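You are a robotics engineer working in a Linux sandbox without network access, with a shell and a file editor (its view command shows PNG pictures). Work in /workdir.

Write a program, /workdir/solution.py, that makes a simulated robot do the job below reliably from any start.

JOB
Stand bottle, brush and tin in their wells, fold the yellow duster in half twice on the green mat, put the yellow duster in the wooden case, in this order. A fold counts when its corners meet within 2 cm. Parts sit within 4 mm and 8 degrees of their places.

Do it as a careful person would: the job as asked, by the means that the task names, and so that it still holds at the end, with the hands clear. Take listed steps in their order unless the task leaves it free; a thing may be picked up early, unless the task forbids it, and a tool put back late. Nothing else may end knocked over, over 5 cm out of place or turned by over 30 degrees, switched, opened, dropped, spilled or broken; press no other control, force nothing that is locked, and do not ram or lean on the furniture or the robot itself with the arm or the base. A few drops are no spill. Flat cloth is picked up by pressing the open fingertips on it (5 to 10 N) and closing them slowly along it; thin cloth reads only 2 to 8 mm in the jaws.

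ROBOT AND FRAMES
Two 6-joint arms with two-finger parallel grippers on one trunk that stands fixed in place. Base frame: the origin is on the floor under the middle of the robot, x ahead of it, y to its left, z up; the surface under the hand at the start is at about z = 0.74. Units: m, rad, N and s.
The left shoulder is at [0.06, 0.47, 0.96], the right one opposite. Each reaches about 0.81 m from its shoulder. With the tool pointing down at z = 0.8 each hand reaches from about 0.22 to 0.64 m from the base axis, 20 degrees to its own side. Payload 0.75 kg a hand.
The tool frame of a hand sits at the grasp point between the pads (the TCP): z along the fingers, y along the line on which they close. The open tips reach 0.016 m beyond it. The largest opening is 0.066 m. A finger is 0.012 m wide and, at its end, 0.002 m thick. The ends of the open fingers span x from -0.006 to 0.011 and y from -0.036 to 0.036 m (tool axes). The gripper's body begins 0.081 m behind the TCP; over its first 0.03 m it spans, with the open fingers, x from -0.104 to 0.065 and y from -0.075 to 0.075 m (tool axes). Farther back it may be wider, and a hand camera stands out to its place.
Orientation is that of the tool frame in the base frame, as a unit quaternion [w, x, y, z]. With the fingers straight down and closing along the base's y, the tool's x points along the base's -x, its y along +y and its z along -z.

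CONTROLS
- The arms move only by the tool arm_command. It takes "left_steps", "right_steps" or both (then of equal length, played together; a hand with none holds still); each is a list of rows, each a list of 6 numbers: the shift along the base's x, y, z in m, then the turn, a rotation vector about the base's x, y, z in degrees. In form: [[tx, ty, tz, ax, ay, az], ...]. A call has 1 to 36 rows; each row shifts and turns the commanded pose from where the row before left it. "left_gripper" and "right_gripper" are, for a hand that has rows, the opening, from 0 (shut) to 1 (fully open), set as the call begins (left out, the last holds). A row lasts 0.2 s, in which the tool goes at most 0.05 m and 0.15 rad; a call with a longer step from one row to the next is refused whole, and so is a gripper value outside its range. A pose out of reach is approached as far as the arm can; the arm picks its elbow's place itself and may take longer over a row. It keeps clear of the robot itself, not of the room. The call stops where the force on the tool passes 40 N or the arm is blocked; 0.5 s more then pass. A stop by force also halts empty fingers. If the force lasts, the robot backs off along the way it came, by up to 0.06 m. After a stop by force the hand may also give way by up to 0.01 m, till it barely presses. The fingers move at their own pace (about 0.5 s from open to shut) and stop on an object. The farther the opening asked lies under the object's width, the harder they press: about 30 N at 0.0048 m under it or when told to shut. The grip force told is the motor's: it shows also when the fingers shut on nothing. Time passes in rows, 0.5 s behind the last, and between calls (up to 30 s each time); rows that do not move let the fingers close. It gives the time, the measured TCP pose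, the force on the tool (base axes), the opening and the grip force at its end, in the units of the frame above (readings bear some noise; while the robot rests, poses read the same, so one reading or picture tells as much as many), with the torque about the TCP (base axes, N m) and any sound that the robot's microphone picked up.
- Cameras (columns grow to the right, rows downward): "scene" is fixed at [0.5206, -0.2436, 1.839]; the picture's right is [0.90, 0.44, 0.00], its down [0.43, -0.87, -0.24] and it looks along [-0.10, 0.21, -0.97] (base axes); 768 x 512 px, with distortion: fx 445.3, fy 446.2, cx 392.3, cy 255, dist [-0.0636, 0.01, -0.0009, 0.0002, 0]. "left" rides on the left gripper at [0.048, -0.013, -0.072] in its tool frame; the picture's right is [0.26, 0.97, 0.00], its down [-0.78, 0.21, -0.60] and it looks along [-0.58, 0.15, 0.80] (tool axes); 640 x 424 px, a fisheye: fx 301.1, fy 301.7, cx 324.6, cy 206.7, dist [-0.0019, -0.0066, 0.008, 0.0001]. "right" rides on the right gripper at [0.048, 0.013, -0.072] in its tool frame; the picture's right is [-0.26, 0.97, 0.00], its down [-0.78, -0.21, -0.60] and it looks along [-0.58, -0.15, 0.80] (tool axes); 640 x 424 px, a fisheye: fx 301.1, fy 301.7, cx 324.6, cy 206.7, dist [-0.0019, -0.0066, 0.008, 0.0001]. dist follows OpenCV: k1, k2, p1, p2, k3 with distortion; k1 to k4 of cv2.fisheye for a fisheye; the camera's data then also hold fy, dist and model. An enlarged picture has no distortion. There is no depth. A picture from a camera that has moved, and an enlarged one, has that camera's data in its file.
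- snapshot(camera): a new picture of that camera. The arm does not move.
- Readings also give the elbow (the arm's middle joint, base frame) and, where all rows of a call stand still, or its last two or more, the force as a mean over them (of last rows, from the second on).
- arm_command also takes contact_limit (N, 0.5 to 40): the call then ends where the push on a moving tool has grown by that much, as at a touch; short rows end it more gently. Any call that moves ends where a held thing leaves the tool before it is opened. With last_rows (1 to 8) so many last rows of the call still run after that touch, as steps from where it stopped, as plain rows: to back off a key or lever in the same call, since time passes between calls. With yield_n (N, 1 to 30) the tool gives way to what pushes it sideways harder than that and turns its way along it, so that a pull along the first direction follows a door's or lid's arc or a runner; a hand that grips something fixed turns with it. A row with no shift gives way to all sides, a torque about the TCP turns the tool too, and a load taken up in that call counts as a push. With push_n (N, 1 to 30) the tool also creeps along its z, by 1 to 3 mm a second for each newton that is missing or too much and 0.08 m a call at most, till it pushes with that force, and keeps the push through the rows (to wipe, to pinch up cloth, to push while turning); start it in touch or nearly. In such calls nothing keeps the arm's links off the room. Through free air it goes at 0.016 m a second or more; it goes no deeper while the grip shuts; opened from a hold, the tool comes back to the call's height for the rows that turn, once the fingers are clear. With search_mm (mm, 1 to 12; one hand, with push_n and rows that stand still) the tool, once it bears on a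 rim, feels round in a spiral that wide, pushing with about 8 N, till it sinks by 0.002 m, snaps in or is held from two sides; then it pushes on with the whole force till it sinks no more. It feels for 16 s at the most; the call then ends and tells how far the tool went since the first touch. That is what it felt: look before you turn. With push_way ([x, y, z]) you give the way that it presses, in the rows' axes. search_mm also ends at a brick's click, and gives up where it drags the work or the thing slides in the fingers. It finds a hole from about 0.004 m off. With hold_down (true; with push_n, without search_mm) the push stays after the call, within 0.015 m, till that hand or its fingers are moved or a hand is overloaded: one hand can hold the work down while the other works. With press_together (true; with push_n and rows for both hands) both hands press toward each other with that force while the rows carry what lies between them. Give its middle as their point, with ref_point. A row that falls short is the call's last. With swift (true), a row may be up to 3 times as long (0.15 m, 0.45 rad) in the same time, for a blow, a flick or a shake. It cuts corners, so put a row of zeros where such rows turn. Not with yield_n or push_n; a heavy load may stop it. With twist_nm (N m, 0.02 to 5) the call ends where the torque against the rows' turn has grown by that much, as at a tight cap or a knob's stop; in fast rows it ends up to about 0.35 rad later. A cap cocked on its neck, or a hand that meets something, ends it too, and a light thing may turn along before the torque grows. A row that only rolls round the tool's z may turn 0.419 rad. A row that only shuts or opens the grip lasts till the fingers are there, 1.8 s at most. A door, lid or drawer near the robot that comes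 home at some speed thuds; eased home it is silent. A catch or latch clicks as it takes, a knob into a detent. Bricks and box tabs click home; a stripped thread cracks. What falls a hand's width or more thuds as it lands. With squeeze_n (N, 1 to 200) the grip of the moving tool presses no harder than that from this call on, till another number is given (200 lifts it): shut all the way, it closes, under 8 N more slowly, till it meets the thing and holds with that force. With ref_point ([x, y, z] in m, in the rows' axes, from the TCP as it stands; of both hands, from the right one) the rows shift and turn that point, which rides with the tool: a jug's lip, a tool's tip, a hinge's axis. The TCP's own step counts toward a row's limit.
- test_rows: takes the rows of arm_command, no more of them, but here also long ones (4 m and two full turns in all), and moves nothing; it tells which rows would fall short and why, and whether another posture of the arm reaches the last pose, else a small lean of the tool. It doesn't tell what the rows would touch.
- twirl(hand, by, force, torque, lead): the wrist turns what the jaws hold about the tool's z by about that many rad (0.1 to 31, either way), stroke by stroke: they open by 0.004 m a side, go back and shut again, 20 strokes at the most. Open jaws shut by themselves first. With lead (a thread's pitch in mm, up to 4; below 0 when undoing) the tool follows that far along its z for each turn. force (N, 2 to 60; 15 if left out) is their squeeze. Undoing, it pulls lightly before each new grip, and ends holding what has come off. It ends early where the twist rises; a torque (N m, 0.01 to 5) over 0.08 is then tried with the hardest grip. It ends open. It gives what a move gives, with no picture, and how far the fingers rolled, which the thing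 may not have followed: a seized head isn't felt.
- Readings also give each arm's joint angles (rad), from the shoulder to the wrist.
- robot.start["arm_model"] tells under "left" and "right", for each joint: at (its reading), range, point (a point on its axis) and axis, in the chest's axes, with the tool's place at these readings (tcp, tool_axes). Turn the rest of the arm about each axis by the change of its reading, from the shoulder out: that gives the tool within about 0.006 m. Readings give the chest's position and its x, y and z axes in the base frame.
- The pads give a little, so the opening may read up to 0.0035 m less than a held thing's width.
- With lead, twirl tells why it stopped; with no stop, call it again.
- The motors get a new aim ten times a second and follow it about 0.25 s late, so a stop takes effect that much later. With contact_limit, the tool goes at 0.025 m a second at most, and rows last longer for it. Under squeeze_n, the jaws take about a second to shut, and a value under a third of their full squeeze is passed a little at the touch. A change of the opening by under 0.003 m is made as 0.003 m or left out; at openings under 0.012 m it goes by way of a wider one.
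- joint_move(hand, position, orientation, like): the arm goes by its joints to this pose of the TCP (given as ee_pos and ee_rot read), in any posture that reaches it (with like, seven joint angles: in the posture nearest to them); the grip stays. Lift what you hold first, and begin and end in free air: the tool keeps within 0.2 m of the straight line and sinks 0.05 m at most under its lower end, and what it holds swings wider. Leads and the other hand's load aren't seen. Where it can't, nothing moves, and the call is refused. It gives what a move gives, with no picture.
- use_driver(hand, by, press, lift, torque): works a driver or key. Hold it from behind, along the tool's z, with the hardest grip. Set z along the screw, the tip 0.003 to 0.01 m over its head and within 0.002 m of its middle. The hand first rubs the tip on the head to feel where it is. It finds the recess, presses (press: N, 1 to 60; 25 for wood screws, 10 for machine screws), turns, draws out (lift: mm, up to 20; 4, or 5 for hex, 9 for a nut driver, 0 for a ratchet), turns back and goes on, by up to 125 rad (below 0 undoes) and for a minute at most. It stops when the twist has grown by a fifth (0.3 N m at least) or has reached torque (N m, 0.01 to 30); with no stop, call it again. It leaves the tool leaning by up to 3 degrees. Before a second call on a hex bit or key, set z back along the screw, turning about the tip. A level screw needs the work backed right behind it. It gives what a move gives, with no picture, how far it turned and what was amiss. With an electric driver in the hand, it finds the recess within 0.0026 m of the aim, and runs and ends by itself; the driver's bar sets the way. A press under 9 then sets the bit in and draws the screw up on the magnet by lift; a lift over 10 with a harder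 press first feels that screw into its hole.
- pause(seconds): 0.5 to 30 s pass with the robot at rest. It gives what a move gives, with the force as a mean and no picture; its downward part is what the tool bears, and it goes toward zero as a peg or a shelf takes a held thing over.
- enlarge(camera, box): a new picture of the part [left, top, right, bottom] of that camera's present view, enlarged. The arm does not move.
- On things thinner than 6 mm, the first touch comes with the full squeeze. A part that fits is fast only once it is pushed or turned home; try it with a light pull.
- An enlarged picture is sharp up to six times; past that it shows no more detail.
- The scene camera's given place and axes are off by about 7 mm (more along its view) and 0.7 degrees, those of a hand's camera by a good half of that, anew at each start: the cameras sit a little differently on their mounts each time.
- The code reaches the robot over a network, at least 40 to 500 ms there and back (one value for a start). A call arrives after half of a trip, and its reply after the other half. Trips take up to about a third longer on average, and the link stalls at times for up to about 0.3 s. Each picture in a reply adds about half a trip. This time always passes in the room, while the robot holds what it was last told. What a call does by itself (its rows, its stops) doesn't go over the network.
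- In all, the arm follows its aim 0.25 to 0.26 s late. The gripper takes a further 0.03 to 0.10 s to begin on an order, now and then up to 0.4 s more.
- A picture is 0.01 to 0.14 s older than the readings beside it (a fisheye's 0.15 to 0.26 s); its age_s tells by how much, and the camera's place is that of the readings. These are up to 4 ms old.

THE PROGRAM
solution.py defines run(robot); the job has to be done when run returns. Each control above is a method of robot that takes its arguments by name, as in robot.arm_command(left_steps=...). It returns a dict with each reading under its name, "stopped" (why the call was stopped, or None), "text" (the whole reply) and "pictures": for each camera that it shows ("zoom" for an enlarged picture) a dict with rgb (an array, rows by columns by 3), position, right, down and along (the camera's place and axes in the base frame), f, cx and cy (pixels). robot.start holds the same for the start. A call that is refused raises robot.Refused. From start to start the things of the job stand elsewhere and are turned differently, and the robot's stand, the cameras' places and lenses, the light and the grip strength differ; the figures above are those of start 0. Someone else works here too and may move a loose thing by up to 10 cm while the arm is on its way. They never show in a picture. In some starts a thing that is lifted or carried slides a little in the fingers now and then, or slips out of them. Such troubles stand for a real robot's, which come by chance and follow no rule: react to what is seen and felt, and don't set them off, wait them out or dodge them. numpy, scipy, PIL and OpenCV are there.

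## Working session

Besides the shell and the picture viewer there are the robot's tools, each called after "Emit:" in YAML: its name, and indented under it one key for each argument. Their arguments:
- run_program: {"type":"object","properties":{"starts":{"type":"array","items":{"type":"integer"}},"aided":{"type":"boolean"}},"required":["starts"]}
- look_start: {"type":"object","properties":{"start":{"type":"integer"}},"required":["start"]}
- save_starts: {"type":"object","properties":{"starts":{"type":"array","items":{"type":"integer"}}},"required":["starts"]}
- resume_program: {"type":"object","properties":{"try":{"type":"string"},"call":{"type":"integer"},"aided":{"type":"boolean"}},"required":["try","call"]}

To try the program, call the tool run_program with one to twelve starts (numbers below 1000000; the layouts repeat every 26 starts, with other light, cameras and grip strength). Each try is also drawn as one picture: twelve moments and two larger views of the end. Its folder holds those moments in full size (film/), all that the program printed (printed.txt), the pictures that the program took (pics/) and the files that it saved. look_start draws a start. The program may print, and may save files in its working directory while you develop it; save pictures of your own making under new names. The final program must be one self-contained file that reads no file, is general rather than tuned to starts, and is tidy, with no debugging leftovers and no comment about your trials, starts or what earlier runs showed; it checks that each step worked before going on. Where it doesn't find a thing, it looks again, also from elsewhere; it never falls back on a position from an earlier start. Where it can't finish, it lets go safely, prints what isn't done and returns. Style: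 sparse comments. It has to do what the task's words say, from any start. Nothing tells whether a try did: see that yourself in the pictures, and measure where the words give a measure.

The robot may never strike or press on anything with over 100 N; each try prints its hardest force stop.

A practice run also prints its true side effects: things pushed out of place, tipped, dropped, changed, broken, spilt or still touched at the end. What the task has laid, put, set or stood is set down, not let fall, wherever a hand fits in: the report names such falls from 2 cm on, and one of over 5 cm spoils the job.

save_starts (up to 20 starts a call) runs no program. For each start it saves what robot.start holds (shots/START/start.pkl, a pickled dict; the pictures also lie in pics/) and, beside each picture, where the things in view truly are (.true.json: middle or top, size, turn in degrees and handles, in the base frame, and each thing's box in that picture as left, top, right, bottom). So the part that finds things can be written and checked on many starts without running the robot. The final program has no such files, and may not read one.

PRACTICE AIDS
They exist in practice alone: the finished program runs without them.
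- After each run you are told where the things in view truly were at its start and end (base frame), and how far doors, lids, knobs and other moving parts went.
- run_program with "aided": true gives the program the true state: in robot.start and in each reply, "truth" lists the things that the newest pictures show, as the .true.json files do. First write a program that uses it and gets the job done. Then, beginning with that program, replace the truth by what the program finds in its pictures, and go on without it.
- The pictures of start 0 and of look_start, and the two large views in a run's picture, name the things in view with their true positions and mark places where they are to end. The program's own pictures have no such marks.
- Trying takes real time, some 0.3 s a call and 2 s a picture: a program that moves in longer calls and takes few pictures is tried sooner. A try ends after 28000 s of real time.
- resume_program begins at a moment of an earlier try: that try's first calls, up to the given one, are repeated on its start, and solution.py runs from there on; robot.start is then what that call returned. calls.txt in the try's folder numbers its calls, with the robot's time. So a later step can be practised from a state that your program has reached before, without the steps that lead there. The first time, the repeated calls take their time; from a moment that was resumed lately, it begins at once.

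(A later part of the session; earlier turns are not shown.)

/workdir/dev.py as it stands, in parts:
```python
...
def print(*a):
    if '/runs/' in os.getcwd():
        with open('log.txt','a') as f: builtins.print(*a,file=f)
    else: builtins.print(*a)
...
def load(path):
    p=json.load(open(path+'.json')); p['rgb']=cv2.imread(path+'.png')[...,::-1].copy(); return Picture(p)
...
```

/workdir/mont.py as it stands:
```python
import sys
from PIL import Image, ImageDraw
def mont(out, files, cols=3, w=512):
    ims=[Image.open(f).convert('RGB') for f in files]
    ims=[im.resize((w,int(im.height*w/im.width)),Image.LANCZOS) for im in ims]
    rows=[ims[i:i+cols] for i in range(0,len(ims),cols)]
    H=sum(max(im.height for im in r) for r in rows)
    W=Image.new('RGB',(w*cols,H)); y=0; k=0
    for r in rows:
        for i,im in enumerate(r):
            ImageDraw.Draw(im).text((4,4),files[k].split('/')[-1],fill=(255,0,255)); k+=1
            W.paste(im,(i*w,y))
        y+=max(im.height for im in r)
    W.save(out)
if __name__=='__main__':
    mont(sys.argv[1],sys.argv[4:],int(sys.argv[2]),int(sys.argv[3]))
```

```bash
cd /workdir && cat cl2.py cl3.py e13.py dev.py mk.sh
```

```text
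TIP=np.array([0.005,0,0.016])
X,Y=np.eye(3)[:2]
class Sight:
    def __init__(self,pic,hidden=None,z=TABLE+.002,low=(.17,-.6),high=(.8,.4)):
        v=self.view=TopView(pic,low,high,z,.001)
        red,warm,light=sample(tones(cv2.GaussianBlur(pic.rgb,(0,0),1)),v.pixels).transpose(2,0,1)
        known=v.seen if hidden is None else v.seen&(sample(hidden,v.pixels)==0)
        mat=known&(red<-.08)&(warm>-0.05)
        red,warm,light=(t-np.median(t[mat]) for t in (red,warm,light))
        m=(known&(red>.06)&(red+warm+.6*light.clip(0)>.3)&(warm>1.2*red-.2)).astype(np.uint8)
        m=cv2.morphologyEx(m,cv2.MORPH_OPEN,np.ones((3,3)))
        n,lab,st,_=cv2.connectedComponentsWithStats(m)
        score=np.bincount(lab.ravel(),warm.clip(.05,.5).ravel()); score[0]=0
        self.mask=(lab==score.argmax()).astype(np.uint8); self.known=known
        c=max(cv2.findContours(self.mask,cv2.RETR_EXTERNAL,cv2.CHAIN_APPROX_NONE)[0],key=len)[:,0]
        self.sure=cv2.erode(known.astype(np.uint8),np.ones((7,7)))[c[:,1],c[:,0]]>0
        self.outline=np.c_[v.low+c[:,::-1]*v.cell,np.full(len(c),TABLE)]
    def quad(self):
        c=self.outline; yaw=wrap(np.radians(cv2.minAreaRect(c[:,:2].astype(np.float32))[2]),np.pi/2)
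        return np.array([c[(c@flat(yaw+np.radians(a))).argmax()] for a in (135,-135,-45,45)])
    def corner(self,p,out,reach=.035):
        d=self.outline-p; k=norm(d)<reach
        if k.sum()<10: return None
        i=np.where(k,d@out,-1).argmax()
        return self.outline[i]+out*.001 if self.sure[i] and norm(d[i])<reach-.003 else None
    def edge(self,p,out,reach=.04):
        d=self.outline-p; s=d@out; t=d@np.cross(UP,out); k=self.sure&(np.abs(t)<.008)&(np.abs(s)<reach)
        if k.sum()<5: print('edge unseen'); return p
        return p+out*np.median(s[k])
def hand_sight(arm):
    pic=arm.look(); return Sight(pic,finger_mask(pic,arm.width))
def tip_pose(p,yaw,tilt,roll=0):
    R=rot(flat(yaw)*roll)@tool_axes(yaw,tilt); return Pose(p-R@TIP,R)
def reach_pose(arm,p,yaw=None,least=0.0,roll=0):
    if yaw is None: yaw=heading(p-SHOULDER[arm.side])
    ts=np.arange(-.3,0.8,0.03); P=[tip_pose(p,yaw,t,roll) for t in ts]; s=np.array([slack(inverse(arm.side,q)) for q in P])
    i=(np.abs(ts-least)+20*np.maximum(.12-s,0)).argmin()
    if s[i]<.05: print('out of reach',arm.side,p)
    return P[i]
def roll_for(yaw,out,deg): return -np.sign(np.cross(UP,flat(yaw))@out)*np.radians(deg)
def both(rig,paths,step=.03,**kw):
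    n=len(next(iter(paths.values()))); out={a:[] for a in paths}; last={a:a.aim for a in paths}
    for i in range(n):
        gaps={a:last[a].gap(paths[a][i]) for a in paths}
        k=int(max(max(norm(g[:3])/step,norm(g[3:])/.1) for g in gaps.values()))+1
        for a in paths:
            out[a]+=[inverse(a.side,last[a].nudged(gaps[a]*(j+1)/k)) for j in range(k)]; last[a]=paths[a][i]
    s=rig.play(out,**kw)
    if s: print('STOP',s)
    return s
def near(rig,goals,ops):
    for a in goals: a.rebase()
    both(rig,{a:[P+UP*.035,P+UP*.014] for a,P in goals.items()},grips=ops)
    for a in goals: a.rebase()
    both(rig,{a:[P+UP*.012,P+UP*.005] for a,P in goals.items()},.004)
def press(rig,arms,f=6,**kw): rig.play({a:[a.q]*6 for a in arms},push_n=f,push_way=[0,0,-1],**kw)
def shut(rig,arms,f=6): rig.play({a:[a.q]*8 for a in arms},grips={a:0 for a in arms},push_n=f,push_way=[0,0,-1],squeeze_n=30)
def pinch(rig,goals,ops,f=6):
    near(rig,goals,ops); press(rig,goals,f)
    for a,P in goals.items(): dump('push',a,P)
    shut(rig,goals,f)
    for a,P in goals.items(): dump('shut',a,P)
def report(rig,x,tag):
    t=thing(x,'yellow duster')
    if t:
        k=rig.true=np.array(t['own_corners']); d=norm(k[:,None]-k)*1e3
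        if tag: print(tag,'w',[a.width for a in rig.arms],(k*1e3).round().astype(int).tolist(),'top',t['top_z'],'open',t.get('lies_open'),'AD %.0f BC %.0f max %.0f'%(d[0,3],d[1,2],d.max()))
def zs(rig,c,r,tag=''):
    x=rig.robot.enlarge(camera='scene',box=rig.overview.box(cube(c,r))); report(rig,x,tag)
    pic=Picture(x['pictures']['zoom']); pic.pose=rig.overview.pose; return pic
def truth(rig,arm,tag): report(rig,rig.robot.snapshot(camera=arm.side),tag)
def aside(rig,*arms):
    rig.travel({a:Pose([.3,a.sign*.5,.98],tool_axes(-a.sign*.3)) for a in arms or rig.arms})
def drag(rig,arm,k,goal_c,goal_yaw,f):
    A,B,C,D=k; c=k.mean(0); yaw=heading(unit(D-A+C-B)); way=unit(goal_c-c)
    now=Pose(c,rot_z(yaw)); end=Pose(goal_c,rot_z(goal_yaw))
    d=now.inv().R@way; s=1/max(abs(d[0])/.095,abs(d[1])/.105); p=d*s
    h=yaw+wrap(heading(d),np.pi); h=h if abs(h)<np.pi/2 else h-np.pi*np.sign(h)
    h=np.clip(h,-.9,1.2)
    P=reach_pose(arm,now@p,h); Q=reach_pose(arm,end@p,h+goal_yaw-yaw)
    rig.travel({arm:P+UP*.05},grips={arm:.066}); near(rig,{arm:P},{arm:.066}); press(rig,[arm],f); dump('pushd',arm,P)
    lead=unit(Q.p-P.p)*.002*f
    arm.follow([Q+lead],.012,free=False,push_n=f,push_way=[0,0,-1]); dump('dragged',arm,Q)
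    arm.follow([arm.pose+UP*.01,arm.pose+UP*.08],.02,free=False); aside(rig,arm)

class Hem:
    def __init__(self,rig,tilts):
        self.rig,self.tilts=rig,dict(zip(rig.arms,tilts))
    def pose(self,a,p,yaw):
        return reach_pose(a,p,yaw-a.sign*np.pi/4,self.tilts[a])
    def take(self,corners,yaw,depth,f=4,gauge=None):
        rig=self.rig; arms=rig.arms; op=2*depth+.02; self.depth=depth
        K=dict(zip(arms,corners)); dg={a:flat(yaw-a.sign*np.pi/4) for a in arms}
        rig.travel({a:self.pose(a,K[a]+dg[a]*depth,yaw)+UP*.045 for a in arms},grips={a:op for a in arms},rest=1)
        for a in arms:
            k=hand_sight(a).corner(K[a],-dg[a])
            if k is not None: K[a]=k
        G={a:self.pose(a,K[a]+dg[a]*depth,yaw) for a in arms}
        near(rig,G,{}); press(rig,G,f)
        shut(rig,G,f)
        for a in arms:
            for n in range(2):
                if a.width<.001:
                    print('retry',a.side); a.follow([G[a]+UP*.03],.01,free=False,grips={a:op+.005}); k=hand_sight(a).corner(K[a],-dg[a])
                    if k is not None: K[a]=k
                    G[a]=self.pose(a,K[a]+dg[a]*(depth+.003),yaw); near(rig,{a:G[a]},{}); press(rig,[a],f+2); shut(rig,[a],f+2)
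        L,R=arms; self.half=norm((G[L]@TIP-G[R]@TIP)[:2])/2-.001; mid=(G[L]@TIP+G[R]@TIP)/2
        self.go([(mid+UP*.025,yaw)],.008,False); return mid
    def at(self,m,yaw): return {a:self.pose(a,m+a.sign*self.half*flat(yaw+np.pi/2),yaw) for a in self.rig.arms}
    def go(self,pts,step=.03,free=True,**kw):
        P=[self.at(*p) for p in pts]
        if free: [a.rebase() for a in self.rig.arms]
        both(self.rig,{a:[p[a] for p in P] for a in self.rig.arms},step,**kw)
    def fold(self,mid,yaw0,o,yaw,length,pairs,gauge,V):
        rig=self.rig; L,R=rig.arms; u=flat(yaw); i=self.depth*.707; n=length-i
        self.go([(mid+flat(yaw0)*n*.3+UP*n*.6,yaw0),((mid+o)/2+flat(yaw0)*n*.25+UP*(n+.02),(yaw0+yaw)/2),(o-u*.03+UP*(n+.02),yaw)]); rig.robot.pause(seconds=1); 
        self.go([(o-u*.015+UP*n,yaw),(o+u*n*.6+UP*n*.42,yaw)],.02); zs(rig,o+u*.06,[.2,.2,.05],'')
        def goal():
            a,b=pairs(rig.true+gauge); a,b=at_height(a,TABLE),at_height(b,TABLE); y=heading(np.cross(a-b,UP)); return (a+b)/2+flat(y)*i,y
        m,y=goal(); u=flat(y)
        self.go([(m+u*length*.4+UP*n*.42,y),(m+u*.035+UP*.045,y)],.015); truth(rig,L,''); R.look(); m,y=goal()
        self.go([(m+UP*.02,y),(m+UP*.007,y)],.008); truth(rig,L,'down'); R.look()
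        self.release(m,y,V)
    def release(self,m,y,V):
        rig=self.rig; op=2*self.depth+.008
        rig.play({a:[a.q]*4 for a in rig.arms},grips={a:op for a in rig.arms})
        self.go([(m-flat(y)*.01+UP*.06,y)],.012); aside(rig)

def scoop(rig,a,p,h,op,f=4,roll=0,tilt=0.1):
    P=reach_pose(a,p,h,tilt,roll); near(rig,{a:P},{a:op}); press(rig,[a],f); shut(rig,[a],f); return P
def corner_scoop(rig,a,K,h,depth,f=4):
    op=min(2*depth+.022,.066); dg=flat(h)
    rig.travel({a:reach_pose(a,K+dg*depth,h,.1)+UP*.05},grips={a:op},rest=1)
    k=hand_sight(a).corner(K,-dg); K=K if k is None else k
    scoop(rig,a,K+dg*depth,h,op,f); return K+dg*depth
def edge_scoop(rig,a,E,inward,f=4,inset=.012):
    h=wrap(heading(inward)+np.pi/2,np.pi); op=.044
    rig.travel({a:reach_pose(a,E+inward*inset,h,0)+UP*.05},grips={a:op},rest=1)
    E=hand_sight(a).edge(E,-inward); scoop(rig,a,E+inward*inset,h,op,f,roll_for(h,-inward,2),0); return E+inward*inset
def carry(rig,a,pts,step=.025,free=True,tilt=.1):
    if free: a.rebase()
    return both(rig,{a:[reach_pose(a,p[0],p[1],tilt,p[2] if len(p)>2 else 0) for p in pts]},step)
def slack(q): return min(q[2]-.45,2.95-q[2],q[4]-.28,2.15-q[4],2.9-abs(q[3]),2.9-abs(q[5]),1.25-q[1])
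def leaning(arm,p,h,lean=(0,0,0)):
    out=flat(heading(SHOULDER[arm.side]-p)); best=None
    for t in sorted(np.arange(-.4,.85,.025),key=abs):
        R=rot(np.cross(UP,lean+out*t))@tool_axes(h); P=Pose(p-R@TIP,R); s=slack(inverse(arm.side,P))
        if s>.12: return P
        if best is None or s>best[0]: best=s,P
    print('out of reach',arm.side,p,round(best[0],2)); return best[1]
class Hold:
    def __init__(self,arm,corner,inward,turn,lean,depth):
        self.arm,self.corner,self.inward,self.turn,self.lean,self.depth=arm,corner,inward,turn,np.r_[lean,0],depth
    def pose(self,corner,yaw): return leaning(self.arm,corner+flat(yaw+self.inward)*self.depth,yaw+self.turn,rot_z(yaw)@self.lean)
    def scoop_pose(self,yaw,tilt):
        if tilt>.3: return reach_pose(self.arm,self.corner+flat(yaw+self.inward)*self.depth,yaw+self.turn,tilt)
        return reach_pose(self.arm,self.corner+flat(yaw+self.inward)*self.depth,yaw+self.inward+np.pi*round((self.turn-self.inward)/np.pi),tilt)
def take(rig,holds,yaw,tilt,f=4):
    op={h.arm:min(2*h.depth+.022,.066) for h in holds}
    rig.travel({h.arm:h.scoop_pose(yaw,tilt)+UP*.045 for h in holds},grips=op,rest=1)
    for h in holds:
        k=hand_sight(h.arm).corner(h.corner,-flat(yaw+h.inward))
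        if k is not None: h.corner=k
        else: print('unseen',h.arm.side)
    G={h.arm:h.scoop_pose(yaw,tilt) for h in holds}
    near(rig,G,{}); press(rig,G,f); shut(rig,G,f)
class Pair:
    def __init__(self,rig,holds,yaw,slackness=.004):
        self.rig,self.holds=rig,holds; self.mid=np.mean([h.corner for h in holds],0)
        self.off=[(h.corner-self.mid)@rot_z(yaw) for h in holds]; self.off=[o-unit(o)*slackness for o in self.off]
    def go(self,pts,step=.03,free=True,**kw):
        if free: [h.arm.rebase() for h in self.holds]
        return both(self.rig,{h.arm:[h.pose(p+rot_z(y)@o,y) for p,y in pts] for h,o in zip(self.holds,self.off)},step,**kw)
    def drape(self,yaw0,o,yaw,n):
        m=self.mid; u=flat(yaw); u0=flat(yaw0)
        self.go([(m+UP*.025,yaw0)],.008,False); print('w',[h.arm.width for h in self.holds])
        self.go([(m+u0*n*.25+UP*n*.6,yaw0),((m+o)/2+u0*n*.15+UP*(n+.025),(yaw0+yaw)/2),(o-u*.04+UP*(n+.025),yaw)]); self.rig.robot.pause(seconds=1); truth(self.rig,self.rig.left,'hang')
        self.go([(o-u*.015+UP*(n-.005),yaw),(o+u*.05+UP*(n-.04),yaw),(o+u*.09+UP*(n-.05),yaw),(o+u*(n*.55)+UP*n*.46,yaw)],.02); print('w',[h.arm.width for h in self.holds])
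def let_go(rig,h,k,yaw,V,low=.004):
    a=h.arm; a.rebase(); both(rig,{a:[h.pose(k+UP*.018,yaw),h.pose(k+UP*low,yaw)]},.006); op=2*h.depth+.006
    if V: press(rig,[a],2); rig.play({a:[a.q]*4},grips={a:op},push_n=2,push_way=[0,0,-1])
    else: a.grip(op,4)
    P=a.aim; both(rig,{a:[P-P.R[:,2]*.015+UP*.01,P-P.R[:,2]*.05+UP*.03]},.01)
def errs(rig,tag,yaw,pairs):
    k=rig.true; print(tag,[((k[i]-k[j])@rot_z(yaw)*1e3).round().astype(int).tolist() for i,j in pairs])
def run(robot):
    rig,case=surveyed(robot); L,R=rig.arms; q=np.pi/4
    V=[2,8,10,3,13,22,28,34,36,29,39,48].index(START); d=[.018,.022][V%2]; rel=V//2%2; print('variant',d,rel)
    A,B,C,D=k=Sight(zs(rig,[.5,-.15,TABLE],[.3,.35,0],'')).quad(); gauge=(k-rig.true).mean(0)*[1,1,0]
    T=lambda i: at_height(rig.true[i].reshape(-1,3).mean(0)+gauge,TABLE)
    yaw=heading(D-A+C-B); H=[Hold(L,A,-q,-q,[-.1,.1],d),Hold(R,B,q,q,[-.1,-.1],d)]; take(rig,H,yaw,.15)
    P=Pair(rig,H,yaw); y=np.radians(-12); o=np.array([.33,-.16,TABLE]); P.drape(yaw,o,y,.253-d*.7); zs(rig,o+X*.06,[.2,.2,.05],'')
    m=T([2,3]); y=heading(np.cross(T(3)-T(2),UP)); u=flat(y)
    P.go([(m+u*.09+UP*.09,y),(m+u*.025+UP*.04,y)],.015); truth(rig,L,''); R.look()
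    P.go([(T([2,3])+UP*.02,y)],.01)
    for h,i in zip(H,(3,2)): let_go(rig,h,T(i),y,rel)
    aside(rig); A,B,C,D=Sight(zs(rig,o+X*.06,[.12,.2,0],'FOLD1')).quad(); errs(rig,'e1',y,[(0,3),(1,2)]); yaw=heading(B+C-A-D)
    H=[Hold(L,A,q,.63,[-.1,-.55],d),Hold(R,D,-q,1.95,[.45,.45],d)]
    take(rig,H[1:],yaw,.1); both(rig,{R:[H[1].pose(H[1].corner+UP*.015,yaw)]},.008)
    take(rig,H[:1],yaw,.45); P=Pair(rig,H,yaw,.002); y=np.radians(-108); o=np.array([.42,-.025,TABLE]); P.drape(yaw,o,y,.289-d*.7); zs(rig,o-Y*.06,[.17,.17,0],'draped')
    u=flat(y); mid=lambda: T([1,2])-rot_z(y)@P.off[0]; m=mid()
    P.go([(m+u*.1+UP*.1,y),(m+u*.025+UP*.045,y)],.015); truth(rig,L,''); R.look()
    P.go([(mid()+UP*.025,y)],.01); truth(rig,L,'down')
    let_go(rig,H[1],mid()+rot_z(y)@P.off[1],y,0,.008); aside(rig,R); H[0].lean*=.3; let_go(rig,H[0],T([1,2]),y,rel,.006); aside(rig,L)
    A,B,C,D=Sight(zs(rig,o-Y*.06,[.12,.12,0],'FOLD2')).quad(); errs(rig,'e2',y,[(0,1),(3,1),(2,1)]); yaw=heading(B+C-A-D)
    h=Hold(L,A,q,q,[0,0],.026); take(rig,[h],yaw,.1); P=Pair(rig,[h],yaw,0); g=flat(-q); o=np.array([.32,0,TABLE]); n=.17; y=-2*q
    P.go([(P.mid+UP*.02,yaw)],.008,False); print('w',L.width)
    P.go([(P.mid+g*.05+UP*.12,yaw),(o+g*(n+.02)+UP*(n+.03),y)]); robot.pause(seconds=1); truth(rig,L,'hang')
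    P.go([(o+g*n+UP*n,y),(o+g*(n-.07)+UP*(n-.04),y),(o+g*.02+UP*.04,y)],.02); let_go(rig,h,o,y,0,.006); aside(rig,L); zs(rig,o+g*.08,[.13,.13,0],'CASE')
import os, builtins
def print(*a):
    if '/runs/' in os.getcwd():
        with open('log.txt','a') as f: builtins.print(*a,file=f)
    else: builtins.print(*a)
START=int(os.getcwd().split('start')[-1]) if '/runs/' in os.getcwd() else 0
np.set_printoptions(precision=3,suppress=True,linewidth=200)
import pickle, json
def dump(tag,arm,goal=None):
    r=arm.pose; s=''
    if goal is not None: g=goal.gap(r); s=f'err {np.round(g[:3]*1e3,1)} {np.round(np.degrees(g[3:]),1)}'
    print(tag,arm.side[0],'t',arm.rig.state['t'],r.p.round(4),s,'F',arm.reading('force'),'w',arm.width,arm.rig.state['stopped'] or '')
def thing(r,name,key='centre'):
    return next((t for t in r['truth'] if t['name']==name and key in t),None)
def cube(c,r):
    return np.array(c)+np.array([[a,b,d] for a in(-1,1) for b in(-1,1) for d in(-1,1)])*r
def load(path):
    p=json.load(open(path+'.json')); p['rgb']=cv2.imread(path+'.png')[...,::-1].copy(); return Picture(p)
def save_state(rig,case,name='state.pkl',**more):
    o=rig.overview
    pickle.dump(dict(arms=[(a.offsets,a.mount_error,a.mount.p,a.mount.R) for a in rig.arms],case=(case.p,case.R),view=(o.pose.p,o.pose.R),start=rig.robot.start,**more),open(name,'wb'))
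def restore(robot,path):
    d=pickle.load(open(path,'rb')); now=robot.start; robot.start=d['start']; rig=Rig(robot); robot.start=now
    rig.state=robot.pause(seconds=.5)
    for a,(o,m,p,R) in zip(rig.arms,d['arms']):
        a.offsets,a.mount_error,a.mount=o,m,Pose(p,R); a.resync()
    rig.overview.pose=Pose(*d['view'])
    return rig,Pose(*d['case']),d
def surveyed(robot):
    rig=Rig(robot); rig.park(); f=f'/workdir/cache/{START}.pkl'
    if os.path.exists(f):
        d=pickle.load(open(f,'rb'))
        for a,(o,m,p,R) in zip(rig.arms,d['arms']):
            a.q=a.q+o-a.offsets; a.offsets,a.mount_error=o,m
        rig.overview.pose=Pose(*d['view']); return rig,Pose(*d['case'])
    sv=Survey(rig,find_case(rig)); sv.run(); save_state(rig,sv.case); return rig,sv.case
#!/bin/bash
cd /workdir; cat src/[a-y]_*.py dev.py "$1" > solution.py; python3 -m py_compile solution.py
```

```bash
cd /workdir && cat src/c_fit.py src/d_survey.py; cat t20.py; cat lg.py zm.sh cache.sh
```

```text
# ---------------------------------------------------------------- fitting shapes to pictures

def tones(rgb):
    """Log red/green, log green/blue and log brightness."""
    v = np.log(np.asarray(rgb, np.float32) + 6)
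    return np.stack([v[..., 0] - v[..., 1], v[..., 1] - v[..., 2], v.mean(-1)], -1)


def sample(image, pixels):
    uv = np.asarray(pixels, np.float32)
    grid = uv.reshape(len(uv), -1, 2)
    out = cv2.remap(image, grid[..., 0], grid[..., 1], cv2.INTER_LINEAR, borderMode=cv2.BORDER_REPLICATE)
    return out.reshape(uv.shape[:-1] + image.shape[2:])


class Edges:
    """Points on a shape's edges, with their direction, a way into the shape and the tone step to expect."""

    def __init__(self):
        self.parts = []

    def add(self, points, along, inward, step, keep=True):
        rows = np.hstack([np.broadcast_to(v, points.shape) for v in (points, along, inward, step)])
        self.parts.append(rows[np.broadcast_to(keep, len(rows))])

    def table(self):
        return np.vstack(self.parts).reshape(-1, 4, 3).transpose(1, 0, 2)


class Fit:
    def __init__(self, pose, info, share, count, error):
        self.pose, self.info, self.share, self.count, self.error = pose, info, share, count, error


def seen_edges(pic, shape, pose, hidden):
    points, along, inward, step = shape(pose.inv() @ pic.pose.p).table()
    uv = pic.project(pose @ points)
    t = unit(pic.project(pose @ (points + 1e-4 * along)) - uv)
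    n = t[:, ::-1] * [-1, 1]
    n *= np.sign(((pic.project(pose @ (points + 1e-4 * inward)) - uv) * n).sum(1))[:, None]
    keep = pic.holds(uv, 4) & ((pose @ points - pic.pose.p) @ pic.pose.R[:, 2] > 0.01)
    if hidden is not None:
        keep &= sample(hidden, uv) == 0
    return points[keep], uv[keep], n[keep], step[keep]


def pixel_slopes(pic, pose, points, uv, spread):
    return np.stack([pic.project(pose.nudged(s * 1e-3) @ points) - uv for s in spread.T], -1) * 1e3


def search_shape(pic, shape, pose, spread, hidden):
    """Cross-entropy search, coarse to fine, for the pose whose edges show the expected contrast."""
    rng = np.random.default_rng(0)
    k = spread.shape[1]
    mean, cov = np.zeros(k), np.eye(k)
    for _ in range(7):
        at = pose.nudged(spread @ mean)
        points, uv, n, step = seen_edges(pic, shape, at, hidden)
        if len(points) < 12:
            break
        few = slice(None, None, len(points) // 160 + 1)
        points, uv, n, step = points[few], uv[few], n[few], step[few]
        slopes = pixel_slopes(pic, at, points, uv, spread)
        tries = rng.multivariate_normal(np.zeros(k), cov, 900)
        moves = np.einsum("ijk,mk->mij", slopes, tries)
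        scale = np.clip(0.5 * np.sqrt(((moves * n).sum(-1) ** 2).mean()), 1.5, 12)
        image = tones(cv2.GaussianBlur(pic.rgb, (0, 0), scale / 2))
        contrast = sample(image, uv + moves + scale * n) - sample(image, uv + moves - scale * n)
        score = np.clip((contrast * step).sum(-1), -0.3, 1).mean(1) - 0.002 * ((tries + mean) ** 2).sum(1)
        best = tries[np.argsort(-score)[:40]]
        mean, cov = mean + best.mean(0), 0.8 * np.cov(best.T).reshape(k, k) + 0.12 * cov
    return mean


def match_edges(image, uv, n, step, reach):
    """Offset along each normal of the nearest edge with the expected tone step; NaN where there is none."""
    s = np.arange(-reach - 2, reach + 2.25, 0.5)
    line = uv[:, None] + s[:, None] * n[:, None]
    side = n[:, None, ::-1] * [-1, 1]
    rgb = sum(sample(image, line + d * side) for d in (-1.5, -0.5, 0.5, 1.5)) / 4
    tone = (tones(rgb) * step[:, None]).sum(-1)
    contrast = tone[:, 8:] - tone[:, :-8]
    slope = norm(rgb[:, 6:-2] - rgb[:, 2:-6])
    s = s[4:-4]
    peak = (slope[:, 1:-1] >= slope[:, :-2]) & (slope[:, 1:-1] > slope[:, 2:]) & (contrast[:, 1:-1] > 0.35)
    worth = np.minimum(contrast, 1.5) * np.sqrt(slope) * np.exp(-0.7 * (s / reach) ** 2)
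    i, rows = np.where(peak, worth[:, 1:-1], -1).argmax(1) + 1, np.arange(len(uv))
    a, b, c = slope[rows, i - 1], slope[rows, i], slope[rows, i + 1]
    return np.where(peak.any(1), s[i] + 0.25 * (c - a) / np.maximum(2 * b - a - c, 1e-6), np.nan)


def fit_shape(pic, shape, pose, spread, hidden=None, search=True):
    """Fit a shape to a picture. The columns of spread are the likely shifts and turns of its pose."""
    spread = np.diag(spread) if np.ndim(spread) == 1 else spread
    spread = spread[:, norm(spread.T) > 0]
    u = search_shape(pic, shape, pose, spread, hidden) if search else np.zeros(spread.shape[1])
    image = cv2.GaussianBlur(pic.rgb.astype(np.float32), (0, 0), 0.7)
    for reach in (6, 4, 3, 2.5):
        at = pose.nudged(spread @ u)
        points, uv, n, step = seen_edges(pic, shape, at, hidden)
        offset = match_edges(image, uv, n, step, reach) if len(points) else np.zeros(0)
        found = np.isfinite(offset)
        if found.sum() < 8:
            return Fit(pose, np.zeros((6, 6)), 0.0, 0, np.inf)
        full = np.einsum("ijk,ij->ik", pixel_slopes(pic, at, points, uv, np.eye(6) * 0.01), n)[found] * 100
        slopes, offset, du = full @ spread, offset[found], np.zeros(len(u))
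        for width in np.array([1, 0.6, 0.4, 0.3]) * reach:
            weight = 0.25 / (1 + ((offset - slopes @ du) / width) ** 2) ** 2
            normal = slopes.T @ (slopes * weight[:, None]) + np.eye(len(u))
            du = np.linalg.solve(normal, slopes.T @ (weight * offset) - u)
        u = u + du
    left = np.abs(offset - slopes @ du)
    good = left < 1.5
    return Fit(pose.nudged(spread @ u), full.T @ (full * weight[:, None]), good.sum() / len(points),
               int(good.sum()), np.sqrt(np.mean(np.minimum(left, 1.5) ** 2)))


def sway(pic, pose, shift, turn):
    """The spread of a shape's seeming pose that comes from an uncertain camera."""
    spread = np.diag([shift] * 3 + [turn] * 3)
    spread[:3, 3:] = turn * np.cross(np.eye(3), pose.p - pic.pose.p).T
    return spread


# ---------------------------------------------------------------- shapes of the case and the parts

CASE_HALF, CASE_HIGH, WALL, FLOOR = np.array([0.13, 0.105]), 0.028, 0.006, 0.005
INSERT_X, INSERT_TOP = 0.0672, 0.019
WELL_X = 0.097
WELL_Y = {"bottle": 0.0735, "brush": 0.0019, "tin": -0.0716}
PLAY = 0.0013
BOTTLE_R, TIN_R = 0.016, 0.02
BRUSH_HALF = np.array([0.04, 0.015])

WOOD_ON_MAT = np.array([3.0, 0, 0])
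FOAM_ON_WOOD = np.array([-3.0, -2.5, -0.4])
LIGHTER = np.array([0, 0, 4.0])


def ring(radius, z, n=40):
    a = np.arange(n) * 2 * np.pi / n
    out = np.c_[np.cos(a), np.sin(a), 0 * a]
    return out * radius + UP * z, np.cross(UP, out), out


def rectangle(half, z, gap=0.004, trim=0.003):
    rows = []
    for k in range(4):
        out, along = flat(k * np.pi / 2), flat((k + 1) * np.pi / 2)
        length = half[1 - k % 2] - trim
        for s in np.linspace(-length, length, int(2 * length / gap) + 1):
            rows.append([out * half[k % 2] + along * s + UP * z, along, out])
    return np.array(rows).transpose(1, 0, 2)


def grazing(eye, points, along, out, radius):
    """The outline of a rounded edge whose axis runs through the points."""
    n = unit(np.cross(along, points - eye))
    n *= np.sign((n * out).sum(1))[:, None]
    return points + radius * n, n


RIM = rectangle(CASE_HALF - WALL / 2, CASE_HIGH - WALL / 2, 0.006, 0.008)
FOOT = rectangle(CASE_HALF - WALL / 2, WALL / 2, 0.006, 0.008)
INSERT_HALF = np.array([(CASE_HALF[0] - WALL - INSERT_X) / 2, CASE_HALF[1] - WALL])
INSERT = rectangle(INSERT_HALF, INSERT_TOP, 0.003)
WELL_RIMS = {"bottle": ring(BOTTLE_R + PLAY, INSERT_TOP), "tin": ring(TIN_R + PLAY, INSERT_TOP, 48),
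             "brush": rectangle(BRUSH_HALF[::-1] + PLAY, INSERT_TOP, 0.003)}


def facing(eye, points, out):
    return (unit(eye - points) * out).sum(1)


def case_shape(eye, filled=()):
    edges = Edges()
    points, along, out = RIM
    outline, n = grazing(eye, points, along, out, WALL / 2)
    edges.add(outline, along, -n, WOOD_ON_MAT, facing(eye, outline, out) < -0.02)
    points, along, out = FOOT
    edges.add(grazing(eye, points, along, -UP, WALL / 2)[0], along, UP, WOOD_ON_MAT, facing(eye, points, out) > 0.1)

    def at_level(points, z):
        return points + (eye - points) * ((z - points[:, 2]) / (eye[2] - points[:, 2]))[:, None]

    def over_rim(points):
        return (np.abs(at_level(points, CASE_HIGH - 0.001)[:, :2]) < CASE_HALF - WALL + 1e-4).all(1)

    points, along, out = INSERT
    points = points + [INSERT_X + INSERT_HALF[0], 0, 0]
    front = (out[:, 0] < -0.5) & (facing(eye, points, out) > 0)
    edges.add(points, along, -out, FOAM_ON_WOOD, ~front & over_rim(points))
    edges.add(points, along, -out, LIGHTER, front & (facing(eye, points, out) > 0.2) & over_rim(points))
    points = points - UP * (INSERT_TOP - FLOOR)
    edges.add(points, along, UP, FOAM_ON_WOOD, front & over_rim(points))

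    for name, (points, along, out) in WELL_RIMS.items():
        if name in filled:
            continue
        middle = np.array([WELL_X, WELL_Y[name], 0])

        def within(p):
            if name == "brush":
                return (np.abs(p - middle)[:, :2] < BRUSH_HALF[::-1] + PLAY).all(1)
            return norm((p - middle)[:, :2]) < norm(points[0, :2])

        top = points + middle
        low = top - UP * (INSERT_TOP - FLOOR)
        on_floor = within(at_level(top, FLOOR))
        edges.add(top, along, out, FOAM_ON_WOOD, on_floor & over_rim(top))
        edges.add(top, along, out, LIGHTER, ~on_floor & (np.abs(facing(eye, top, out)) > 0.2) & over_rim(top))
        edges.add(low, along, out, FOAM_ON_WOOD, within(at_level(low, INSERT_TOP)) & over_rim(low))
    return edges


# ---------------------------------------------------------------- finding the case, and surveying the robot on it

def corners_of(middle, half):
    signs = np.array([[a, b, c] for a in (-1, 1) for b in (-1, 1) for c in (-1, 1)])
    return np.asarray(middle, float) + signs * half


class TopView:
    """A picture redrawn on a level plane; rows run along x, columns along y."""

    def __init__(self, pic, low, high, z, cell):
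        self.low, self.z, self.cell = np.array(low[:2], float), z, cell
        x, y = np.meshgrid(np.arange(low[0], high[0], cell), np.arange(low[1], high[1], cell), indexing="ij")
        self.points = np.stack([x, y, 0 * x + z], -1)
        self.pixels = pic.project(self.points)
        self.seen = pic.holds(self.pixels) & ((self.points - pic.pose.p) @ pic.pose.R[:, 2] > 0)
        self.rgb = sample(pic.rgb, self.pixels)

    def point(self, column, row):
        return np.r_[self.low + self.cell * np.array([row, column]), self.z]


def case_guesses(pic):
    view = TopView(pic, [0.1, -0.5], [0.9, 0.6], TABLE + INSERT_TOP, 0.004)
    red, warm, _ = tones(cv2.GaussianBlur(view.rgb, (0, 0), 0.7)).transpose(2, 0, 1)
    green = np.clip((0.1 - red) / 0.12, 0, 1)
    wood = np.clip((red + warm - 0.42) / 0.2, 0, 1) * np.clip((red - 0.15) / 0.1, 0, 1)
    foam = (1 - green) * np.clip((0.62 - red - warm) / 0.15, 0, 1)
    x, y = np.mgrid[-46:47, -46:47] * view.cell
    found = []
    for yaw in np.radians(np.arange(0, 360, 10)):
        u, v = x * np.cos(yaw) + y * np.sin(yaw), y * np.cos(yaw) - x * np.sin(yaw)
        out = np.maximum(np.abs(u) - CASE_HALF[0], np.abs(v) - CASE_HALF[1])
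        holes = (np.abs(u - WELL_X) < 0.019) & (np.abs(v) < 0.092)
        zones = [(green, (out > 0.005) & (out < 0.02)), (wood, (out < -0.008) & (u < INSERT_X - 0.006)),
                 (foam, (out < -WALL) & (u > INSERT_X) & ~holes)]
        score = sum(cv2.filter2D(m * view.seen, -1, (z / z.sum()).astype(np.float32), borderType=0) for m, z in zones)
        _, best, _, at = cv2.minMaxLoc(score)
        found.append((best, Pose(at_height(view.point(*at), TABLE), rot_z(yaw))))
    return [pose for _, pose in sorted(found, key=lambda f: -f[0])[:4]]


def level_spread(shift, turn):
    return np.array([shift, shift, 0, 0, 0, turn])


def finger_shape(eye):
    edges = Edges()
    lines = [([5.9, 28.1, 3], [-11.5, 32.9, -45], 22, [1, 0, 0]), ([14, 30.7, 3], [19.7, 42.7, -25], 22, [-1, 0, 0]),
             ([5.9, 28.1, 3], [14, 28.1, 3], 8, [0, 0, -1])]
    for mirror in ([1e-3, 1e-3, 1e-3], [1e-3, -1e-3, 1e-3]):
        for a, b, n, inward in lines:
            points = np.linspace(a, b, n + 2)[1:-1] * mirror
            edges.add(points, unit(points[1] - points[0]), inward, -0.6 * LIGHTER)
    return edges


def finger_mask(pic, width, grow=0.002):
    """Where the fingers hide the view of their hand's camera."""
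    mask = np.zeros(pic.rgb.shape[:2], np.uint8)
    blade = np.array([[-1.5, 0, 16], [8.5, 0, 16], [8.5, 2, 16], [-17, 0, -58], [-17, 25, -58], [19, 0, -40],
                      [19, 22, -40]]) / 1e3
    root = corners_of([0.009, 0.015, -0.053], [0.026, 0.012, 0.008])
    for mirror in ([1, 1, 1], [1, -1, 1]):
        for part in (blade, root):
            points = (part + [0, width / 2, 0]) * mirror
            points = (points[:, None] + corners_of([0, 0, 0], grow)).reshape(-1, 3)
            hull = cv2.convexHull(np.clip(pic.project(pic.tool @ points), -3e3, 3e3).astype(np.int32))
            cv2.fillConvexPoly(mask, hull, 255)
    return mask


class Survey:
    """Joint offsets, camera mounts and the case's place, adjusted together to all sights of the case."""

    SPREAD = np.r_[([0.015, 0.008, 0.008, 0.04, 0.02, 0.03] + [0.003] * 3 + [0.005] * 3) * 2,
                   [0.005] * 3, [0.008] * 3, 0.05, 0.05, 0.2]

    def __init__(self, rig, case):
        self.rig, self.first, self.case = rig, case, case
        self.sights, self.u = [], np.zeros(len(self.SPREAD))

    def add(self, pic, fit, arm=None, fingers=False):
        axes = np.kron(np.eye(2), pic.pose.R)
        doubt = np.linalg.inv(axes.T @ fit.info @ axes + np.eye(6)) + np.diag([0.0005] * 3 + [0.001] * 3) ** 2
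        weights = np.linalg.cholesky(np.linalg.inv(doubt)).T
        self.sights.append((arm, arm and pic.q, fingers, pic.pose.inv() @ fit.pose, weights))

    def unpack(self, u):
        x = u * self.SPREAD
        return ({arm: x[12 * i:12 * i + 12] for i, arm in enumerate(self.rig.arms)},
                self.rig.overview.told.nudged(x[24:30]), self.first.nudged(np.r_[x[30:32], 0, 0, 0, x[32]]))

    def misfit(self, u):
        errors, overview, case = self.unpack(u)
        out = [u]
        for arm, q, fingers, seen, weights in self.sights:
            camera = arm.mount.nudged(errors[arm][6:]) if arm else overview
            if arm and not fingers:
                camera = forward(arm.side, q + errors[arm][:6]) @ camera
            out.append(weights @ seen.gap(camera.inv() @ (Pose() if fingers else case)))
        return np.concatenate(out)

    def solve(self):
        self.u = least_squares(self.misfit, self.u, loss="soft_l1", f_scale=2.5, max_nfev=12).x
        errors, self.rig.overview.pose, self.case = self.unpack(self.u)
        for arm, x in errors.items():
            arm.q = arm.q + x[:6] - arm.offsets
            arm.offsets, arm.mount_error = x[:6], x[6:]

    def views(self, arm, count=5):
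        """Reachable poses, as unlike as can be, from which the hand sees the case."""
        rng = np.random.default_rng(0)
        options = []
        for _ in range(700):
            axes = tool_axes(rng.uniform(-1.7, 1.7), rng.uniform(-0.15, 0.5)) @ rot_z(rng.uniform(-0.3, 0.3))
            sight = axes @ arm.mount.R @ unit(np.array([0, -0.33, 1]))
            eye = self.case @ [0.02, 0, 0] + rng.uniform(-0.04, 0.04, 3) * [1, 1, 0]
            eye = eye + sight * rng.uniform(0.21, 0.3) / min(sight[2], -0.1)
            pose = Pose(eye - axes @ arm.mount.p, axes)
            q = inverse(arm.side, pose)
            if slack(q) > 0.1 and pose.p[2] > TABLE + 0.14 and pose.p[0] > 0.27 and sight[2] < -0.55:
                options.append(q)
        options, chosen = np.array(options), []
        while len(options) and len(chosen) < count:
            others = np.array(chosen or [options.mean(0)])
            chosen.append(options[norm(options[:, None] - others).min(1).argmax()])
        return [forward(arm.side, q) for q in sorted(chosen, key=lambda q: q[5])]

    def run(self):
        pic = self.rig.look(self.case @ corners_of([0, 0, 0.015], [0.15, 0.12, 0.015]))
        fit = fit_shape(pic, case_shape, self.case, sway(pic, self.case, 0.005, 0.008))
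        if fit.share > 0.4:
            self.add(pic, fit)
        for arm in self.rig.arms[::-1]:
            for pose in self.views(arm):
                self.rig.travel({arm: pose}, rest=1)
                pic = arm.look()
                fit = fit_shape(pic, case_shape, self.case, sway(pic, self.case, 0.008, 0.045), finger_mask(pic, arm.width))
                if fit.share > 0.55 and fit.count > 150:
                    self.add(pic, fit, arm)
                fit = fit_shape(pic, finger_shape, pic.tool, sway(pic, pic.tool, 0.003, 0.004))
                if fit.share > 0.8:
                    self.add(pic, fit, arm, fingers=True)
            self.solve()
            self.rig.park(arm)


def find_case(rig):
    pic = rig.look()
    fits = [fit_shape(pic, case_shape, pose, level_spread(0.008, 0.08)) for pose in case_guesses(pic)]
    best = max(fits, key=lambda fit: fit.share)
    return best.pose if best.share > 0.4 else None
exec(open('base.py').read()); exec(open('cl2.py').read())
from scipy.optimize import differential_evolution as de
BOX=[([-.04,-.075,-.15],[.04,.075,-.081]),([-.104,-.028,-.16],[0,.028,-.081]),([0,-.015,-.11],[.065,.025,-.065]),([-.017,-.05,-.081],[.035,.05,-.03]),([-.006,-.02,-.03],[.012,.02,.016]),([-.04,-.04,-.24],[.04,.04,-.15])]
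LO,HI=np.array(BOX).transpose(1,0,2)
PTS=np.vstack([np.stack(np.meshgrid(*[np.linspace(a,b,5) for a,b in zip(*bx)]),-1).reshape(-1,3) for bx in BOX])
def clear(P,Q):
    d=[]
    for a,b in((P,Q),(Q,P)):
        p=((b.inv()@a)@PTS)[:,None]
        g=np.maximum(LO-p,p-HI); d.append(norm(np.maximum(g,0)).min()-2e-4*(g.max(-1)<0).sum())
    return min(d)
def lp(p,h,lx,ly):
    R=rot([-ly,lx,0])@tool_axes(h); return Pose(np.array(p)-R@TIP,R)
def parts(P,Q):
    s=[slack(inverse('left',P)),slack(inverse('right',Q))]; w=np.vstack([P@PTS[:375],Q@PTS[:375]])
    return clear(P,Q),min(s),w[:,2].min()-TABLE,np.maximum(w[:,0]-.18,w[:,2]-.83).min()
def score(P,Q):
    c,s,g,st=parts(P,Q); return -min(c,.05)+max(0,.13-s)*.3+2*max(0,.033-g)+2*max(0,.02-st)
def opt(tag,pl,pr,hl,hr,scoop=None,dh=.8):
    def mk(x):
        a,b=x[:3].copy(),x[3:].copy()
        if scoop=='L': a[1:]=-flat(a[0])[:2]*a[1]
        if scoop=='R': b[1:]=-flat(b[0])[:2]*b[1]
        return a,b
    def f(x):
        a,b=mk(x); return score(lp(pl,*a),lp(pr,*b))+.004*(a[1:]@a[1:]+b[1:]@b[1:])+.004*((a[0]-hl)**2+(b[0]-hr)**2)
    d=[.2 if scoop==k else dh for k in 'LR']
    r=de(f,[(hl-d[0],hl+d[0]),(-.8,.8),(-.8,.8),(hr-d[1],hr+d[1]),(-.8,.8),(-.8,.8)],popsize=8,maxiter=40,seed=1,polish=False); a,b=mk(r.x)
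    print(tag,'L',a.round(2),'R',b.round(2),np.round(parts(lp(pl,*a),lp(pr,*b)),3))
if __name__=='__main__':
  T=TABLE; q=np.pi/4
  for x in (.31,):
    opt('Lscoops',[x,-.04,T],[x+.1,-.04,T+.015],-q,q,'L')
    opt('Rscoops',[x,-.04,T+.015],[x+.1,-.04,T],-q,q,'R')
    for tag,y,z in (('low',-.03,.012),('hang',.05,.3),('drape',-.19,.12)): opt(tag,[x,y,T+z],[x+.1,y,T+z],-q,q)
  print('along x')
  u=flat(-.87); v=flat(.7); m=np.array([.37,-.03,T])
  opt('Lscoops',m+v*.05,m-v*.05+UP*.015,-.87-q,-.87+q,'L'); opt('Rscoops',m+v*.05+UP*.015,m-v*.05,-.87-q,-.87+q,'R')
  for tag,x,z in (('low',.32,.012),('hang',.26,.3),('drape',.49,.12)): opt(tag,[x,.0,T+z],[x,-.1,T+z],-q,q)
import sys,re
run=sys.argv[1]; full=set(sys.argv[2].split(',')) if len(sys.argv)>2 else set()
import glob,os
for d in sorted(glob.glob(f'runs/{run}_start*'),key=lambda d:os.path.getmtime(d+'/log.txt')):
    out=[]
    for l in open(d+'/log.txt'):
        l=l.strip()
        if ' top ' in l and l.split()[0] not in full: l=re.sub(r' w \[.*\]\] top 0\.',' z',l).replace(' open','')
        out.append(l[:150] if not l.startswith('STOP') else l[:75])
    print(d.split('start')[1],'|'.join(out))
# zm.sh RUN "idx list (from the end, 1=last)" cols width starts...
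r=$1; ix=$2; c=$3; w=$4; shift 4; f=""
for i in $ix; do for s in "$@"; do f="$f $(ls runs/${r}_start$s/pics/*zoom.png | tail -$i | head -1)"; done; done
python3 mont.py v/a.png $c $w $f
#!/bin/bash
cd /workdir; for f in runs/*/state.pkl; do s=$(dirname $f); s=${s##*start}; [ -f cache/$s.pkl ] || cp $f cache/$s.pkl; done; ls cache | tr '\n' ' '
```

View /workdir/start0/pics/000_scene.png

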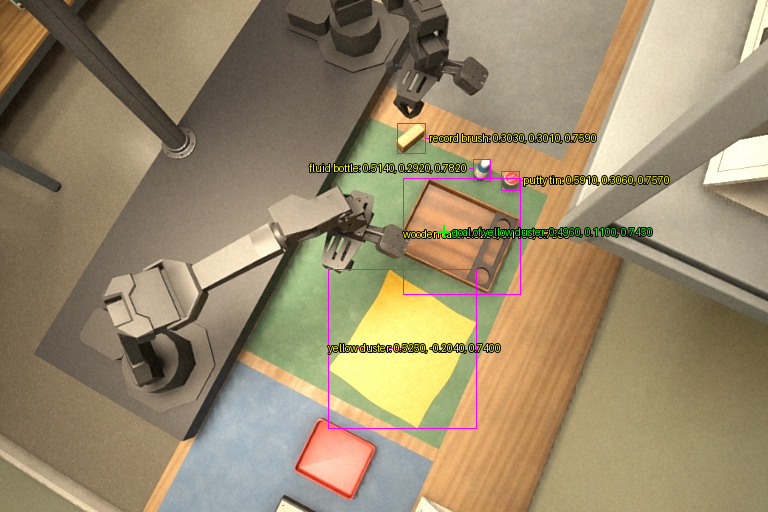

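```bash
cd /workdir && for d in runs/020_* runs/019_*; do echo "$d $(stat -c %y $d/log.txt | cut -c12-19) $(tail -1 $d/calls.txt | cut -c1-60)"; done | sort -k2; cat base.py; python3 - <<'E'
import json,glob
for s in range(26):
    T={}
    for f in glob.glob(f'shots/{s}/pics/*.true.json'):
        d=json.load(open(f)); d=d if isinstance(d,list) else d.get('things',d)
        for t in d:
            if 'centre' in t or 'top' in t: T[t['name']]=t
    c=T['wooden case']['centre']
    print(s,c[:2],[(n.split()[-1],round(t['centre'][0],2),round(t['centre'][1]-c[1],2)) for n,t in T.items() if 'centre' in t and n not in('wooden case',) and 'goal' not in n])
E
```

```text
runs/019_start8 02:21:51 56 100.2 s enlarge
runs/019_start3 02:21:55 56 106.1 s enlarge
runs/019_start10 02:21:56 56 106.8 s enlarge
runs/019_start39 02:22:04 57 105.7 s enlarge
runs/019_start34 02:22:16 72 117.8 s enlarge
runs/019_start22 02:22:19 57 111.6 s enlarge
runs/019_start36 02:22:20 56 115.2 s enlarge
runs/019_start29 02:22:36 56 99.3 s enlarge
runs/019_start28 02:23:09 56 93.8 s enlarge
runs/019_start48 02:23:24 57 111.3 s enlarge
runs/019_start2 02:23:26 56 106.3 s enlarge
runs/019_start13 02:24:17 57 136.7 s enlarge
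runs/020_start22 02:38:02 77 139.4 s enlarge
runs/020_start34 02:38:22 80 160.4 s enlarge
runs/020_start28 02:38:28 79 154.8 s enlarge
runs/020_start2 02:38:47 76 154.3 s enlarge
runs/020_start8 02:39:00 76 156.4 s enlarge
runs/020_start3 02:39:08 79 167.6 s enlarge
runs/020_start10 02:39:37 79 165.4 s enlarge
runs/020_start13 02:39:39 76 189.3 s enlarge
for _f in sorted(__import__('glob').glob('src/[a-y]_*.py'))+['dev.py']: exec(open('/workdir/'+_f).read())
np.set_printoptions(linewidth=200,suppress=True,precision=4)
def draw(pic,shape,pose,hidden=None,im=None,k=1):
    if im is None: im=cv2.resize(pic.rgb,None,fx=k,fy=k,interpolation=cv2.INTER_CUBIC)
    pts,uv,n,step=seen_edges(pic,shape,pose,hidden)
    if len(uv)==0: return im
    off=match_edges(cv2.GaussianBlur(pic.rgb.astype(np.float32),(0,0),.7),uv,n,step,2.5)
    for p,o in zip(uv,off): cv2.circle(im,tuple(np.round(((p+.5)*k-.5)*8).astype(int)),9,(0,255,255) if abs(o)<1 else (255,0,255),-1,cv2.LINE_AA,3)
    return im
def sheet(ims,cols,w,out='v/a.png'):
    ims=[cv2.resize(i,(w,int(i.shape[0]*w/i.shape[1])),interpolation=cv2.INTER_AREA) for i in ims]; rows=[]
    for i in range(0,len(ims),cols):
        r=ims[i:i+cols]; h=max(x.shape[0] for x in r); R=np.zeros((h,w*cols,3),np.uint8)
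        for j,x in enumerate(r): R[:x.shape[0],j*w:(j+1)*w]=x
        rows.append(R)
    cv2.imwrite(out,np.vstack(rows)[...,::-1])
0 [0.525, 0.11] [('bottle', 0.51, 0.18), ('brush', 0.3, 0.19), ('tin', 0.59, 0.2), ('duster', 0.53, -0.31)]
1 [0.525, 0.11] [('bottle', 0.63, 0.2), ('brush', 0.31, 0.19), ('tin', 0.46, 0.19), ('duster', 0.52, -0.34)]Traceback (most recent call last):
  File "<stdin>", line 8, in <module>
KeyError: 'centre'
```

```bash
cd /workdir && python3 - <<'E'
import json,glob
for s in range(26):
    T={}
    for f in glob.glob(f'shots/{s}/pics/*.true.json'):
        d=json.load(open(f)); d=d if isinstance(d,list) else d.get('things',d)
        for t in d:
            if 'centre' in t: T[t['name']]=t
    cy={0:.11,1:.11,4:.11,5:.11,7:.11,9:.11,12:.11,15:.11,16:.11,20:.11,21:.11,25:.11,2:.21,8:.21,10:.21,23:.21,3:.16,13:.16,22:.16,6:.01,24:.01}.get(s,.06)
    print(s,cy,[(n.split()[-1],round(t['centre'][0],2),round(t['centre'][1]-cy,2)) for n,t in T.items() if n not in('wooden case','yellow duster') and 'goal' not in n])
E
python3 mont.py v/a.png 3 512 shots/6/pics/000_scene.png shots/24/pics/000_scene.png shots/11/pics/000_scene.png shots/14/pics/000_scene.png shots/23/pics/000_scene.png shots/12/pics/000_scene.png
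```

```text
0 0.11 [('bottle', 0.51, 0.18), ('brush', 0.3, 0.19), ('tin', 0.59, 0.2)]
1 0.11 [('bottle', 0.63, 0.2), ('brush', 0.31, 0.19), ('tin', 0.46, 0.19)]
2 0.21 [('bottle', 0.62, 0.2), ('brush', 0.52, 0.2), ('tin', 0.31, 0.17)]
3 0.16 [('bottle', 0.6, 0.21), ('brush', 0.69, 0.19), ('tin', 0.31, 0.15)]
4 0.11 [('bottle', 0.69, 0.19), ('brush', 0.47, 0.21), ('tin', 0.35, 0.19)]
5 0.11 [('bottle', 0.7, 0.13), ('brush', 0.22, 0.09), ('tin', 0.56, 0.17)]
6 0.01 [('bottle', 0.39, 0.05), ('brush', 0.54, 0.21), ('tin', 0.29, 0.16)]
7 0.11 [('bottle', 0.6, 0.15), ('brush', 0.43, 0.2), ('tin', 0.57, 0.21)]
8 0.21 [('bottle', 0.7, 0.05), ('brush', 0.58, 0.2), ('tin', 0.47, 0.22)]
9 0.11 [('bottle', 0.64, 0.15), ('brush', 0.51, 0.18), ('tin', 0.32, 0.05)]
10 0.21 [('bottle', 0.64, 0.22), ('brush', 0.48, 0.21), ('tin', 0.57, 0.18)]
11 0.06 [('bottle', 0.49, 0.21), ('brush', 0.58, 0.19), ('tin', 0.4, 0.18)]
12 0.11 [('bottle', 0.65, 0.15), ('brush', 0.48, 0.19), ('tin', 0.28, 0.08)]
13 0.16 [('bottle', 0.66, 0.14), ('brush', 0.47, 0.21), ('tin', 0.35, 0.13)]
14 0.06 [('bottle', 0.56, 0.21), ('brush', 0.32, 0.07), ('tin', 0.41, 0.15)]
15 0.11 [('bottle', 0.66, 0.17), ('brush', 0.48, 0.2), ('tin', 0.34, 0.11)]
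16 0.11 [('bottle', 0.3, 0.18), ('brush', 0.62, 0.2), ('tin', 0.32, 0.07)]
17 0.06 [('bottle', 0.44, 0.17), ('brush', 0.56, 0.22), ('tin', 0.28, 0.04)]
18 0.06 [('bottle', 0.68, 0.15), ('brush', 0.58, 0.18), ('tin', 0.29, 0.04)]
19 0.06 [('bottle', 0.7, 0.15), ('brush', 0.53, 0.18), ('tin', 0.28, 0.14)]
20 0.11 [('bottle', 0.48, 0.15), ('brush', 0.62, 0.18), ('tin', 0.31, 0.09)]
21 0.11 [('bottle', 0.6, 0.18), ('brush', 0.47, 0.16), ('tin', 0.31, 0.1), ('tray', 0.49, -0.61)]
22 0.16 [('bottle', 0.7, 0.08), ('brush', 0.37, 0.2), ('tin', 0.46, 0.18)]
23 0.21 [('bottle', 0.69, 0.19), ('brush', 0.6, 0.18), ('tin', 0.38, 0.1)]
24 0.01 [('bottle', 0.46, 0.16), ('brush', 0.29, 0.09), ('tin', 0.57, 0.21)]
25 0.11 [('bottle', 0.53, 0.15), ('brush', 0.62, 0.17), ('tin', 0.34, 0.09), ('tray', 0.49, -0.61)]
```

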